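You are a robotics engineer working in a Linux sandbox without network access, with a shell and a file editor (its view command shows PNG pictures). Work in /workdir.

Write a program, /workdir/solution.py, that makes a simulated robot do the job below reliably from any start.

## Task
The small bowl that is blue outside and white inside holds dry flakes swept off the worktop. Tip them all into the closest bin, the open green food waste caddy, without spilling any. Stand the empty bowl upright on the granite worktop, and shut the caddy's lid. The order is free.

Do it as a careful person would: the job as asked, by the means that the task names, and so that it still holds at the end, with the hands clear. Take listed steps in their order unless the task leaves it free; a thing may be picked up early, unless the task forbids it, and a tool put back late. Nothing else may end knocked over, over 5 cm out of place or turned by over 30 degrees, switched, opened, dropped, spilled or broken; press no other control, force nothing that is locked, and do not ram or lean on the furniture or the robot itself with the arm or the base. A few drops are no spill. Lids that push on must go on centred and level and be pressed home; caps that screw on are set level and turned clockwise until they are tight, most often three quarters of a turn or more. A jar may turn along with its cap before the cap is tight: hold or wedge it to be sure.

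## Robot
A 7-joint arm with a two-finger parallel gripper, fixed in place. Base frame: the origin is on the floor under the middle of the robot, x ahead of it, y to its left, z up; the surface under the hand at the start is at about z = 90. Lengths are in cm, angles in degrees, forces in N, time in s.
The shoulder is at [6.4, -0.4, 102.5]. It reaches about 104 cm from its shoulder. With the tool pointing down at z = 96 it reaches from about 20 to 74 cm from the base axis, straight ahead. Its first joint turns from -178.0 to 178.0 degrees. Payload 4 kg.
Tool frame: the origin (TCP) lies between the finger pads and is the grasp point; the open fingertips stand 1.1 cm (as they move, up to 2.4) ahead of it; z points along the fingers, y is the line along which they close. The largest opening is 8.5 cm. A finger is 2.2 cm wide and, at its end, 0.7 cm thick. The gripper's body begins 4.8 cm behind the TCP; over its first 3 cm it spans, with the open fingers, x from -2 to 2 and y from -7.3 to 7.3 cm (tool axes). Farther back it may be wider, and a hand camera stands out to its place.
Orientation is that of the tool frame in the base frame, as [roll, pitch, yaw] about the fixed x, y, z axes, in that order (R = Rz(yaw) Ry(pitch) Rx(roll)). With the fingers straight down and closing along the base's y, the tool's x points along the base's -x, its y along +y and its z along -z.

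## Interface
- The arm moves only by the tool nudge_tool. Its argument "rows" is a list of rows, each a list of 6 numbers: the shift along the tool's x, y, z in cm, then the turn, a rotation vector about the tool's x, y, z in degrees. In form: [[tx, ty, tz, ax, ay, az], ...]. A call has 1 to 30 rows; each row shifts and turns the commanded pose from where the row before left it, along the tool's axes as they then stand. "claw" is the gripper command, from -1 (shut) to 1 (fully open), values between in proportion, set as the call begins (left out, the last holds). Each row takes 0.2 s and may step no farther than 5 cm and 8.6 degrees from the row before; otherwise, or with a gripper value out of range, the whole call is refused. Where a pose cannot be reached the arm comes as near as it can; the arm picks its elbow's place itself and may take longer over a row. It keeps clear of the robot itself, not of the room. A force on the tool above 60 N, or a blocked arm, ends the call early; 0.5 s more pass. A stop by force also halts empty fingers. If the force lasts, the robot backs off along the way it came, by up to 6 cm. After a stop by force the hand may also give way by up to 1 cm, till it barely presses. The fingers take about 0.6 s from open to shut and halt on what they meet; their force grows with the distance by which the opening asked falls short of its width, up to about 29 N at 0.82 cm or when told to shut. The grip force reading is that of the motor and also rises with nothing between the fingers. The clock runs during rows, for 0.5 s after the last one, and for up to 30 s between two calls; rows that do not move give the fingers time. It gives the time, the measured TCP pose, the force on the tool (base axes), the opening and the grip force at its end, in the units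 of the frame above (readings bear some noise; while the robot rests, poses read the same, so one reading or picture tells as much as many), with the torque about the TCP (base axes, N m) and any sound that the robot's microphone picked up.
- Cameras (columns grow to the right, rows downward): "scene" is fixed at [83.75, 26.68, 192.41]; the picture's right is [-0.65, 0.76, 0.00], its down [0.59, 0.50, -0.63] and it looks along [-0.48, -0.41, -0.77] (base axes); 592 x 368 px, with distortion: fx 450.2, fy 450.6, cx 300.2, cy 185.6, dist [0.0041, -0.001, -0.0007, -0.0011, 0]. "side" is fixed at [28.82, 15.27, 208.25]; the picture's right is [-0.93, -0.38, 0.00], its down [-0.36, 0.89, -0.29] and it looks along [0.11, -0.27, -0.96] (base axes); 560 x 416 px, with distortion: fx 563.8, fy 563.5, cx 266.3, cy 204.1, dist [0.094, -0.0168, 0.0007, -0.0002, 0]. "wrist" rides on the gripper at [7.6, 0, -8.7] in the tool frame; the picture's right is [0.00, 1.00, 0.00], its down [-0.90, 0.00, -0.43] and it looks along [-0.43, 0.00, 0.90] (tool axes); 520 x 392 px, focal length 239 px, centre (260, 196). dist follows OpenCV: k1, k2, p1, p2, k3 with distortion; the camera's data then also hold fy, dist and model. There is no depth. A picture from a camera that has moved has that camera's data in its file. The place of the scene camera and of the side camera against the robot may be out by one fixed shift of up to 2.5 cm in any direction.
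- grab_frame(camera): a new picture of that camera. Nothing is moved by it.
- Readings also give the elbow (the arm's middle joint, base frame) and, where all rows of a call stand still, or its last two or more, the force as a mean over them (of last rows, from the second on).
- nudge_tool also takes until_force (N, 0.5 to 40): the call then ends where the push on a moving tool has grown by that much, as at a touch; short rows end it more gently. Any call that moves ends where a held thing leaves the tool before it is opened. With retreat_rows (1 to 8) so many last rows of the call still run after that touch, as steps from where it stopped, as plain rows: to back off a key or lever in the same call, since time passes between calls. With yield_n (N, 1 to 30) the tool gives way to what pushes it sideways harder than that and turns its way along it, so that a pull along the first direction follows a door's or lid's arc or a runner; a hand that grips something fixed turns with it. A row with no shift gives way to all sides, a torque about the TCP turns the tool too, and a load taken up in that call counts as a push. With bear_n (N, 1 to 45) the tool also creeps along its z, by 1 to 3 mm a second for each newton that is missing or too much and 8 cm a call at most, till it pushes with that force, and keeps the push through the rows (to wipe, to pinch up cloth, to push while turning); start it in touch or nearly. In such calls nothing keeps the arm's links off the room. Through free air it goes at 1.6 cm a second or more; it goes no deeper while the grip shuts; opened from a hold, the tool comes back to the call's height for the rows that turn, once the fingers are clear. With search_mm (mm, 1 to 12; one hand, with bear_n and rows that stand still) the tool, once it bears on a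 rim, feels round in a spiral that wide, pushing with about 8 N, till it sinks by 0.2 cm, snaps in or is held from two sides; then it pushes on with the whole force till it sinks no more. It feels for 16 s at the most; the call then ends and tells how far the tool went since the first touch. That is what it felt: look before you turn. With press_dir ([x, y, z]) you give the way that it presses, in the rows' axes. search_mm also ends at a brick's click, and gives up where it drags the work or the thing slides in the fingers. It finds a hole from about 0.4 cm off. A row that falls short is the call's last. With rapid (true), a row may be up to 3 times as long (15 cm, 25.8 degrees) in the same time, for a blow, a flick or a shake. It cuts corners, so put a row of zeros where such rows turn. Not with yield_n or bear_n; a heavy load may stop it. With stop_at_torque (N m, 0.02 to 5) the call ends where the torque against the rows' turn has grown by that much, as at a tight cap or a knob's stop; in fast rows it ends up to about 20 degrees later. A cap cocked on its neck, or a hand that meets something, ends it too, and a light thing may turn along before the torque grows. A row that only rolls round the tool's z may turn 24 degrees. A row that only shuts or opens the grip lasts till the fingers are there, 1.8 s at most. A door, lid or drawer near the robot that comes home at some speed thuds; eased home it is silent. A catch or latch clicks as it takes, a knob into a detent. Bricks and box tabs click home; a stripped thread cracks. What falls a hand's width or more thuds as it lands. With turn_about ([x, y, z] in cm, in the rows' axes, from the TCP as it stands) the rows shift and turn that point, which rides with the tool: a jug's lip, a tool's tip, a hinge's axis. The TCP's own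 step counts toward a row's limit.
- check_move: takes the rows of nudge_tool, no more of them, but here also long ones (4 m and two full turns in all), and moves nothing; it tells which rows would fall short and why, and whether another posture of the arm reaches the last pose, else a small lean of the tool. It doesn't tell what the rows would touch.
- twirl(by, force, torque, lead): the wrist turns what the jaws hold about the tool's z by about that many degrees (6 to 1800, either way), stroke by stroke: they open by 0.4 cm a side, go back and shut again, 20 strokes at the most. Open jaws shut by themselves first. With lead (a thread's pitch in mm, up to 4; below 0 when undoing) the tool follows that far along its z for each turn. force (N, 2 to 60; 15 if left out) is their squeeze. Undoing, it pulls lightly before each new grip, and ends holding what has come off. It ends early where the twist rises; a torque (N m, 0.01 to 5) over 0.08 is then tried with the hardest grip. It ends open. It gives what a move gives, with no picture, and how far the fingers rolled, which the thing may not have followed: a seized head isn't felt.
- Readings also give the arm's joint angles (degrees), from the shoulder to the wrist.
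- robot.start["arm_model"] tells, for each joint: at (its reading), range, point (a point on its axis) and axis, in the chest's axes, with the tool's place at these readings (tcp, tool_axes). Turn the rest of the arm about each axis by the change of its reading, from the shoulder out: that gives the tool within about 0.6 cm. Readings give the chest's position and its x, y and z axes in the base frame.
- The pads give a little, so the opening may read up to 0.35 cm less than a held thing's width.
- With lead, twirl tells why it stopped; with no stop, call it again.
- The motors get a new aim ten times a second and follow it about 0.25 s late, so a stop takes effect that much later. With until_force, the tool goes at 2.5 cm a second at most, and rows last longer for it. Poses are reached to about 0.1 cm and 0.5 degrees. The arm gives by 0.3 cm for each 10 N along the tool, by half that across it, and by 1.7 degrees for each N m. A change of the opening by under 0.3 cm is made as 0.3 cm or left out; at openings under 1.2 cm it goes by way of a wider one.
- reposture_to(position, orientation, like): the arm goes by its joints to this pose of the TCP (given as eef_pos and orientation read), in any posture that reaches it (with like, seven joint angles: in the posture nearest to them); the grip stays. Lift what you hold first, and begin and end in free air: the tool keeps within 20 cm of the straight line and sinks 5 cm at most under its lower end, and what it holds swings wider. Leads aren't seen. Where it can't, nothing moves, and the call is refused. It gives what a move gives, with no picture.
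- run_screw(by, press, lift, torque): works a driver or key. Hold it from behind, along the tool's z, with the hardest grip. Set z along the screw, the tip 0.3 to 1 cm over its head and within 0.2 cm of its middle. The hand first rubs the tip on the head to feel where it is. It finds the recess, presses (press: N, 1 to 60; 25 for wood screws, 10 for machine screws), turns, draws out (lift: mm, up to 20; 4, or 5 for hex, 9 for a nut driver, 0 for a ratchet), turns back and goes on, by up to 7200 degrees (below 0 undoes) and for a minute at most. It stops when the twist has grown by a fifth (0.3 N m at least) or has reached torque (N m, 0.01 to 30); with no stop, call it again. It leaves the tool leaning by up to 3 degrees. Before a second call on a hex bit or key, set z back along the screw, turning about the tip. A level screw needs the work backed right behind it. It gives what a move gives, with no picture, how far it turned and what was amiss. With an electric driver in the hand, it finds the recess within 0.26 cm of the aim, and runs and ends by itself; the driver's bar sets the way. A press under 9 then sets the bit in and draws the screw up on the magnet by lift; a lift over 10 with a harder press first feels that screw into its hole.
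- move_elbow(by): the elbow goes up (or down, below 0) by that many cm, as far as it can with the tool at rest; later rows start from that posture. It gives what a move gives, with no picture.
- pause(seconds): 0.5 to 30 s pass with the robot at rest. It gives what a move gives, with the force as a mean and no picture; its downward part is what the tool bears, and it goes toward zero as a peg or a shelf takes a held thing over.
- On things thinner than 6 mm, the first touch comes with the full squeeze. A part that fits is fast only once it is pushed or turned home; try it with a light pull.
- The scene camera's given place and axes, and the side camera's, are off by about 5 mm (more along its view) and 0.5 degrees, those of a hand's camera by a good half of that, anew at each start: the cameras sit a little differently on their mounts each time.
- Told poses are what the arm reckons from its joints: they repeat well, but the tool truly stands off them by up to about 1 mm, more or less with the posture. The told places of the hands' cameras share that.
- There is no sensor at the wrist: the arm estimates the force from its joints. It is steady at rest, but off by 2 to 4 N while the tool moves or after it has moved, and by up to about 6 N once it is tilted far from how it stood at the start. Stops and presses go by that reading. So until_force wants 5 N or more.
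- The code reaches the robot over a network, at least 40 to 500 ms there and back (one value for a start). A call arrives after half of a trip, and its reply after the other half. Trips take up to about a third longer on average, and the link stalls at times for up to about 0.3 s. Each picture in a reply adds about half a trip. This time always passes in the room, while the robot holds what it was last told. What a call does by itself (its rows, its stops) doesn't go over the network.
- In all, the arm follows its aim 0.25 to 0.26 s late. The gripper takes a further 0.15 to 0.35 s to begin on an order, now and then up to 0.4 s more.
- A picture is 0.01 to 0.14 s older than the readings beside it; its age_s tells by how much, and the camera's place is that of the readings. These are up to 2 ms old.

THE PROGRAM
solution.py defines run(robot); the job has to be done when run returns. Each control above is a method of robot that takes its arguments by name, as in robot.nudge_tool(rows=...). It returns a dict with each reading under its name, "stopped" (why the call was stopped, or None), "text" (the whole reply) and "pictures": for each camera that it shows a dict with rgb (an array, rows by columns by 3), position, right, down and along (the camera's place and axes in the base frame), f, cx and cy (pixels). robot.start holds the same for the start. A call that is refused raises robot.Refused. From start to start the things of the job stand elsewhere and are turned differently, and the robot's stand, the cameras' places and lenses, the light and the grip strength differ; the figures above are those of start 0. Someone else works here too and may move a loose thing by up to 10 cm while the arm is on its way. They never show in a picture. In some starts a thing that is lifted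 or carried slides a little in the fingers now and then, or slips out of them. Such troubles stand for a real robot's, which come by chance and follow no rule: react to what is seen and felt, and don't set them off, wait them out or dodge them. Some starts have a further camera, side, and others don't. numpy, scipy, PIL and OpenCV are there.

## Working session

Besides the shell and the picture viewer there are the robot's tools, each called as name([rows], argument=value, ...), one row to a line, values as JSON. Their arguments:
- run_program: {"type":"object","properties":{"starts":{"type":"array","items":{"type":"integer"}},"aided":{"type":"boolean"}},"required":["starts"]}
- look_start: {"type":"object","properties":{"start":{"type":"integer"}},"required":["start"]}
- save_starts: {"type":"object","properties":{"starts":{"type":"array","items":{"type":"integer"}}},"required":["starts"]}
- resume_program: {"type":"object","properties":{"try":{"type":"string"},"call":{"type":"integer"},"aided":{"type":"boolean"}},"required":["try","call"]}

Start 0 reads:
time_s: 0.0
eef_pos: [49.91, -1.56, 112.96]
orientation: [-180.0, 0.1, -180.0]
ft_force: [0.0, 0.0, 0.0]
moment: [0.0, 0.0, 0.0]
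opening: 8.52
grip_force: 0.1
joint angles: [43.1, 34.9, 89.1, 72.2, -36.1, 104.0, -144.1]
elbow: [24.83, 15.91, 136.61]
chest position: [-0.01, -0.0, 102.47]
chest axes: [[1.0, 0.0, 0.0], [0.0, 1.0, 0.0], [0.0, 0.0, 1.0]]
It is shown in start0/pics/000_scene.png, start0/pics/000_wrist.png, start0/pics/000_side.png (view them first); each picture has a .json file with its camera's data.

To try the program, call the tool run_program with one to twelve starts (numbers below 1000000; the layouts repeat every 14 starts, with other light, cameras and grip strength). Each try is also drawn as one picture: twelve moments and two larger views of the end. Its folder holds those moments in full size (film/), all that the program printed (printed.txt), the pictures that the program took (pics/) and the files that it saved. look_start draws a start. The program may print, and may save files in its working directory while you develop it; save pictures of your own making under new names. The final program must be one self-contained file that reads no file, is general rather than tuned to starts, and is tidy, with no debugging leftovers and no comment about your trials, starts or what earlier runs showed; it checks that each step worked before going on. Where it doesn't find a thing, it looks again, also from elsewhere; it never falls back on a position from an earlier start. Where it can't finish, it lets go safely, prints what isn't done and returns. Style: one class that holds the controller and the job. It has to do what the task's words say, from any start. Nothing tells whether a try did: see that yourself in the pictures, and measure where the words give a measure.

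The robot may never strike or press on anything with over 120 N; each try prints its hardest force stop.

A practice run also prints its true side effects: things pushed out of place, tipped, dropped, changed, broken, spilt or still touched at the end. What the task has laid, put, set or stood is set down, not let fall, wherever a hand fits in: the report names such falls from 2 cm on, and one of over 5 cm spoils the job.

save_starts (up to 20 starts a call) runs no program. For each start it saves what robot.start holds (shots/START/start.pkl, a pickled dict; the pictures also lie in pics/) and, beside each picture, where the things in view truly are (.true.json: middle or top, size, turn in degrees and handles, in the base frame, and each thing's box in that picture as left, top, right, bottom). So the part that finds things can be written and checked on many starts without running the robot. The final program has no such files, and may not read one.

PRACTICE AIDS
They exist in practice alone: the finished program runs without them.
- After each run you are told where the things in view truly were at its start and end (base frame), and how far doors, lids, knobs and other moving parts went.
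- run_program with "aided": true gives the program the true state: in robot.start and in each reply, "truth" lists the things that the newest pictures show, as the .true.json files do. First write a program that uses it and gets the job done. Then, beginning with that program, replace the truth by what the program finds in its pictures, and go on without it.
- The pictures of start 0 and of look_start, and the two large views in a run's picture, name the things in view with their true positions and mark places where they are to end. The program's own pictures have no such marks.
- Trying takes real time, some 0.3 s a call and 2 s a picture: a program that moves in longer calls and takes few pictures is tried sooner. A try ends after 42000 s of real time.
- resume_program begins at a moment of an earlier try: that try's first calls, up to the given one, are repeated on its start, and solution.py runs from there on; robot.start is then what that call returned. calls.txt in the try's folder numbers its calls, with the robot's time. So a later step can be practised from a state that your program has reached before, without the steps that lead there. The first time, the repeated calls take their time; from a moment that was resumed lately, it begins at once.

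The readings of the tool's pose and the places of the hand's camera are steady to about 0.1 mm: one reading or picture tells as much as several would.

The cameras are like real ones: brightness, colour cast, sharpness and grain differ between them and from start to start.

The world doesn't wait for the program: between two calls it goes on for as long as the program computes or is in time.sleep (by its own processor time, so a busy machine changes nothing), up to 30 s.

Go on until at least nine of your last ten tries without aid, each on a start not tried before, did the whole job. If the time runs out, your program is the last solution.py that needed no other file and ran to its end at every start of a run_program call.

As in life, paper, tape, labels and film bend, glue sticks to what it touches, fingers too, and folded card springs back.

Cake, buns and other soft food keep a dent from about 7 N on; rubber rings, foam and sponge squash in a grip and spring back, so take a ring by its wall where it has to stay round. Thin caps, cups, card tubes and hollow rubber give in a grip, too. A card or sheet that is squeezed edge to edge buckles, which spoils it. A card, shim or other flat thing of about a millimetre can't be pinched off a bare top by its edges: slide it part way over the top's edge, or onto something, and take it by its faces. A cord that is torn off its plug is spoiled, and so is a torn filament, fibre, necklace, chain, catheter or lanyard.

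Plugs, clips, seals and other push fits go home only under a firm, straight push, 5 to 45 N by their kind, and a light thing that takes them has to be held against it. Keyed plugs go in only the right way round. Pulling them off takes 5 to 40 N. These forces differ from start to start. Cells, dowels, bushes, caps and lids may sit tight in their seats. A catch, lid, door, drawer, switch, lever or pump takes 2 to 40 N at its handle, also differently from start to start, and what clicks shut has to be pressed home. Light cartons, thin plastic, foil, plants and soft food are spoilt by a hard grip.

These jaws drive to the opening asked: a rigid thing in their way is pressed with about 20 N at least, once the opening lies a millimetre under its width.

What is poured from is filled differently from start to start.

```bash
cd /workdir && ls -laR . | head -50 && cat start0/pics/*.json; nproc; free -g; python3 -c "import cv2, scipy, numpy; print(cv2.__version__, scipy.__version__, numpy.__version__)"
```

```text
.:
total 16
drwxr-xr-x  4 agent agent 4096 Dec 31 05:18 .
drwxr-xr-x 22 root  root  4096 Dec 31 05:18 ..
drwxr-xr-x  2 agent agent 4096 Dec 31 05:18 pics
drwxr-xr-x  3 agent agent 4096 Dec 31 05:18 start0

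./pics:
total 8
drwxr-xr-x 2 agent agent 4096 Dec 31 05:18 .
drwxr-xr-x 4 agent agent 4096 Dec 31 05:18 ..

./start0:
total 12
drwxr-xr-x 3 agent agent 4096 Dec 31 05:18 .
drwxr-xr-x 4 agent agent 4096 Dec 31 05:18 ..
drwxr-xr-x 2 agent agent 4096 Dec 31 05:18 pics

./start0/pics:
total 1136
drwxr-xr-x 2 agent agent   4096 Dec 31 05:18 .
drwxr-xr-x 3 agent agent   4096 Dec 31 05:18 ..
-rw-r--r-- 1 agent agent    274 Jan  1  1970 000_scene.json
-rw-r--r-- 1 agent agent 399160 Jan  1  1970 000_scene.png
-rw-r--r-- 1 agent agent    275 Jan  1  1970 000_side.json
-rw-r--r-- 1 agent agent 430392 Jan  1  1970 000_side.png
-rw-r--r-- 1 agent agent    189 Jan  1  1970 000_wrist.json
-rw-r--r-- 1 agent agent 303710 Jan  1  1970 000_wrist.png
{"position": [83.75, 26.68, 192.41], "right": [-0.6505, 0.7595, 0.0], "down": [0.5886, 0.504, -0.6321], "along": [-0.4801, -0.4111, -0.7749], "f": 450.2, "cx": 300.2, "cy": 185.6, "fy": 450.6, "dist": [0.0041, -0.001, -0.0007, -0.0011, 0], "model": "radial", "age_s": 0.079}{"position": [28.82, 15.27, 208.25], "right": [-0.9255, -0.3788, 0.0], "down": [-0.3623, 0.8851, -0.2922], "along": [0.1107, -0.2705, -0.9563], "f": 563.8, "cx": 266.3, "cy": 204.1, "fy": 563.5, "dist": [0.094, -0.0168, 0.0007, -0.0002, 0], "model": "radial", "age_s": 0.079}{"position": [42.21, -1.57, 121.67], "right": [-0.0011, 1.0, 0.0], "down": [0.9017, 0.001, 0.4325], "along": [0.4325, 0.0005, -0.9017], "f": 239.3, "cx": 260.0, "cy": 196.0, "age_s": 0.076}2
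               total        used        free      shared  buff/cache   available
Mem:               3           0           3           0           0           3
Swap:              0           0           0
4.12.0 1.16.1 2.3.5
```

View /workdir/start0/pics/000_scene.png

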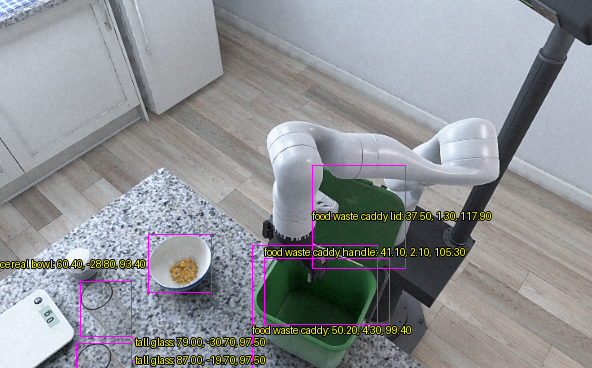

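View /workdir/start0/pics/000_wrist.png

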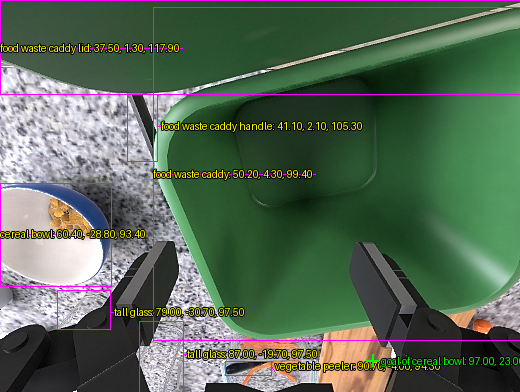

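View /workdir/start0/pics/000_side.png

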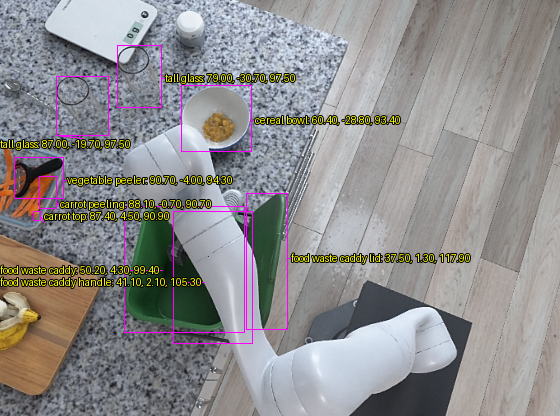

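save_starts(starts=[0,1,2,3,4,5,6,7,8,9,10,11,12,13,14,15,16,17,18,19])

```text
shots/0: start.pkl, pics/000_scene.true.json, pics/000_wrist.true.json, pics/000_side.true.json
shots/1: start.pkl, pics/000_scene.true.json, pics/000_wrist.true.json, pics/000_side.true.json
shots/2: start.pkl, pics/000_scene.true.json, pics/000_wrist.true.json, pics/000_side.true.json
shots/3: start.pkl, pics/000_scene.true.json, pics/000_wrist.true.json, pics/000_side.true.json
shots/4: start.pkl, pics/000_scene.true.json, pics/000_wrist.true.json, pics/000_side.true.json
shots/5: start.pkl, pics/000_scene.true.json, pics/000_wrist.true.json, pics/000_side.true.json
shots/6: start.pkl, pics/000_scene.true.json, pics/000_wrist.true.json, pics/000_side.true.json
shots/7: start.pkl, pics/000_scene.true.json, pics/000_wrist.true.json, pics/000_side.true.json
shots/8: start.pkl, pics/000_scene.true.json, pics/000_wrist.true.json, pics/000_side.true.json
shots/9: start.pkl, pics/000_scene.true.json, pics/000_wrist.true.json, pics/000_side.true.json
shots/10: start.pkl, pics/000_scene.true.json, pics/000_wrist.true.json, pics/000_side.true.json
shots/11: start.pkl, pics/000_scene.true.json, pics/000_wrist.true.json, pics/000_side.true.json
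shots/12: start.pkl, pics/000_scene.true.json, pics/000_wrist.true.json, pics/000_side.true.json
shots/13: start.pkl, pics/000_scene.true.json, pics/000_wrist.true.json, pics/000_side.true.json
shots/14: start.pkl, pics/000_scene.true.json, pics/000_wrist.true.json, pics/000_side.true.json
shots/15: start.pkl, pics/000_scene.true.json, pics/000_wrist.true.json, pics/000_side.true.json
shots/16: start.pkl, pics/000_scene.true.json, pics/000_wrist.true.json, pics/000_side.true.json
shots/17: start.pkl, pics/000_scene.true.json, pics/000_wrist.true.json, pics/000_side.true.json
shots/18: start.pkl, pics/000_scene.true.json, pics/000_wrist.true.json, pics/000_side.true.json
shots/19: start.pkl, pics/000_scene.true.json, pics/000_wrist.true.json, pics/000_side.true.json
```

```bash
cd /workdir && ls shots/0 shots/0/pics && cat shots/0/pics/000_side.true.json && python3 -c "
import pickle
d=pickle.load(open('shots/0/start.pkl','rb'))
for k,v in d.items():
    if k=='pictures':
        for c,p in v.items(): print(c,{a:(b if a!='rgb' else b.shape) for a,b in p.items()})
    else: print(k,v)
"
```

```text
shots/0:
pics
start.pkl

shots/0/pics:
000_scene.json
000_scene.png
000_scene.true.json
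000_side.json
000_side.png
000_side.true.json
000_wrist.json
000_wrist.png
000_wrist.true.json
{"time_s": 0.0, "things": [{"name": "cereal bowl", "centre": [60.4, -28.8, 93.4], "size": [15.0, 14.8, 6.8], "yaw": -7.0, "tilt": 0, "foot_top_z": [90.0, 96.8], "box": [181, 85, 251, 151]}, {"name": "food waste caddy", "centre": [50.2, 4.3, 99.4], "size": [21.6, 19.0, 18.8], "yaw": 103.0, "tilt": 0, "foot_top_z": [90.0, 108.8], "box": [124, 206, 244, 332]}, {"name": "island worktop", "top": [97.0, 23.0, 90.0], "size": [166.0, 108.0], "yaw": -90.0}, {"name": "food waste caddy lid", "centre": [37.5, 1.3, 117.9], "handles": [[34.7, 0.6, 127.5]], "moves": "turns", "axis": [0.23, -0.97, 0.0], "pivot": [41.0, 2.1, 108.9], "now": 108.0, "shut_open": [0.0, 108.0], "box": [246, 193, 287, 329]}, {"name": "food waste caddy handle", "centre": [41.1, 2.1, 105.3], "handles": [[37.9, 1.4, 105.1]], "moves": "turns", "axis": [-0.23, 0.97, 0.0], "pivot": [50.2, 4.3, 106.0], "now": -94.0, "shut_open": [-94.0, 94.0], "box": [173, 211, 252, 343]}, {"name": "carrot top", "centre": [87.4, 4.5, 90.9], "size": [2.1, 2.1, 0.7], "yaw": -91.0, "tilt": 4, "foot_top_z": [90.5, 91.3], "box": [33, 211, 40, 220]}, {"name": "carrot peeling", "centre": [88.1, -0.7, 90.7], "size": [8.2, 1.6, 0.6], "yaw": -88.0, "tilt": 13, "foot_top_z": [90.1, 91.4], "box": [39, 176, 56, 208]}, {"name": "vegetable peeler", "centre": [90.7, -4.0, 94.3], "size": [14.4, 8.7, 1.5], "yaw": -150.0, "tilt": 31, "foot_top_z": [89.9, 98.7], "box": [14, 157, 63, 198]}, {"name": "tall glass", "centre": [79.0, -30.7, 97.5], "size": [6.4, 6.2, 15.0], "yaw": -90.0, "tilt": 0, "foot_top_z": [90.0, 105.0], "box": [117, 45, 161, 107]}, {"name": "tall glass", "centre": [87.0, -19.7, 97.5], "size": [6.4, 6.2, 15.0], "yaw": -90.0, "tilt": 0, "foot_top_z":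 [90.0, 105.0], "box": [56, 76, 108, 135]}]}stopped None
text time_s: 0.0
eef_pos: [49.91, -1.56, 112.96]
orientation: [-180.0, 0.1, -180.0]
ft_force: [0.0, 0.0, 0.0]
moment: [0.0, 0.0, 0.0]
opening: 8.52
grip_force: 0.1
joint angles: [43.1, 34.9, 89.1, 72.2, -36.1, 104.0, -144.1]
elbow: [24.83, 15.91, 136.61]
chest position: [-0.01, -0.0, 102.47]
chest axes: [[1.0, 0.0, 0.0], [0.0, 1.0, 0.0], [0.0, 0.0, 1.0]]
time_s 0.0
eef_pos [49.91, -1.56, 112.96]
orientation [-180.0, 0.1, -180.0]
ft_force [0.0, 0.0, 0.0]
moment [0.0, 0.0, 0.0]
opening 8.52
grip_force 0.1
joint angles [43.1, 34.9, 89.1, 72.2, -36.1, 104.0, -144.1]
elbow [24.83, 15.91, 136.61]
chest position [-0.01, -0.0, 102.47]
chest axes [[1.0, 0.0, 0.0], [0.0, 1.0, 0.0], [0.0, 0.0, 1.0]]
scene {'position': array([ 83.75,  26.68, 192.41]), 'right': array([-0.6505,  0.7595,  0.    ]), 'down': array([ 0.5886,  0.504 , -0.6321]), 'along': array([-0.4801, -0.4111, -0.7749]), 'f': 450.2, 'cx': 300.2, 'cy': 185.6, 'fy': 450.6, 'dist': array([ 0.0041, -0.001 , -0.0007, -0.0011,  0.    ]), 'model': 'radial', 'age_s': 0.079, 'rgb': (368, 592, 3)}
wrist {'position': array([ 42.21,  -1.57, 121.67]), 'right': array([-0.0011,  1.    ,  0.    ]), 'down': array([0.9017, 0.001 , 0.4325]), 'along': array([ 4.325e-01,  5.000e-04, -9.017e-01]), 'f': 239.3, 'cx': 260.0, 'cy': 196.0, 'age_s': 0.076, 'rgb': (392, 520, 3)}
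side {'position': array([ 28.82,  15.27, 208.25]), 'right': array([-0.9255, -0.3788,  0.    ]), 'down': array([-0.3623,  0.8851, -0.2922]), 'along': array([ 0.1107, -0.2705, -0.9563]), 'f': 563.8, 'cx': 266.3, 'cy': 204.1, 'fy': 563.5, 'dist': array([ 0.094 , -0.0168,  0.0007, -0.0002,  0.    ]), 'model': 'radial', 'age_s': 0.079, 'rgb': (416, 560, 3)}
arm_model {'at': [43.06, 34.86, 89.12, 72.21, -36.11, 103.96, -144.12], 'range': [[-175.0, 175.0], [-126.0, 126.0], [-175.0, 175.0], [2.0, 145.0], [-175.0, 175.0], [-117.0, 117.0], [-175.0, 175.0]], 'point': [[6.0, 0.0, -12.84], [6.37, -0.39, 0.0], [15.59, 7.35, 17.26], [24.75, 15.92, 34.16], [41.52, 4.45, 38.85], [49.86, -1.56, 41.42], [49.89, -1.55, 24.67]], 'axis': [[0.0, 0.0, 1.0], [-0.6827, 0.7307, 0.0], [-0.4176, -0.3902, -0.8206], [0.589, 0.5713, -0.5715], [-0.7863, 0.5683, -0.2424], [0.5856, 0.8106, 0.0004], [-0.0012, 0.0004, 1.0]], 'slides': [False, False, False, False, False, False, False], 'tcp': [49.9, -1.56, 10.47], 'tool_axes': [[-1.0, -0.0006, -0.0012], [-0.0006, 1.0, -0.0004], [0.0012, -0.0004, -1.0]]}
```

```bash
cd /workdir && mkdir -p dev && cat > dev/mont.py <<'E'
import pickle,sys,numpy as np,cv2
cam=sys.argv[1]; ids=[int(a) for a in sys.argv[3:]]
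ims=[]
for i in ids:
    d=pickle.load(open(f'shots/{i}/start.pkl','rb'))
    if cam not in d['pictures']: continue
    im=np.ascontiguousarray(d['pictures'][cam]['rgb'][...,::-1]).astype(np.uint8)
    c=np.zeros((440,640,3),np.uint8); h,w=im.shape[:2]; c[:min(h,440),:min(w,640)]=im[:440,:640]
    cv2.putText(c,f'{i} {w}x{h}',(5,20),0,0.7,(0,0,255),2); ims.append(c)
while len(ims)%3: ims.append(np.zeros_like(ims[0]))
cv2.imwrite(sys.argv[2],np.vstack([np.hstack(ims[i:i+3]) for i in range(0,len(ims),3)]))
E
python3 dev/mont.py scene dev/m1.png 0 1 2 3 4 5 6 7 8; python3 dev/mont.py scene dev/m2.png 9 10 11 12 13 14 15 16 17;python3 dev/mont.py wrist dev/m3.png 0 1 2 3 4 5 6 7 8; python3 dev/mont.py wrist dev/m4.png 9 10 11 12 13 14 15 16 17; python3 dev/mont.py side dev/m5.png 0 1 2 3 4 5 6 7 8;python3 dev/mont.py side dev/m6.png 9 10 11 12 13 14 15 16 17
```

```text
(no output)
```

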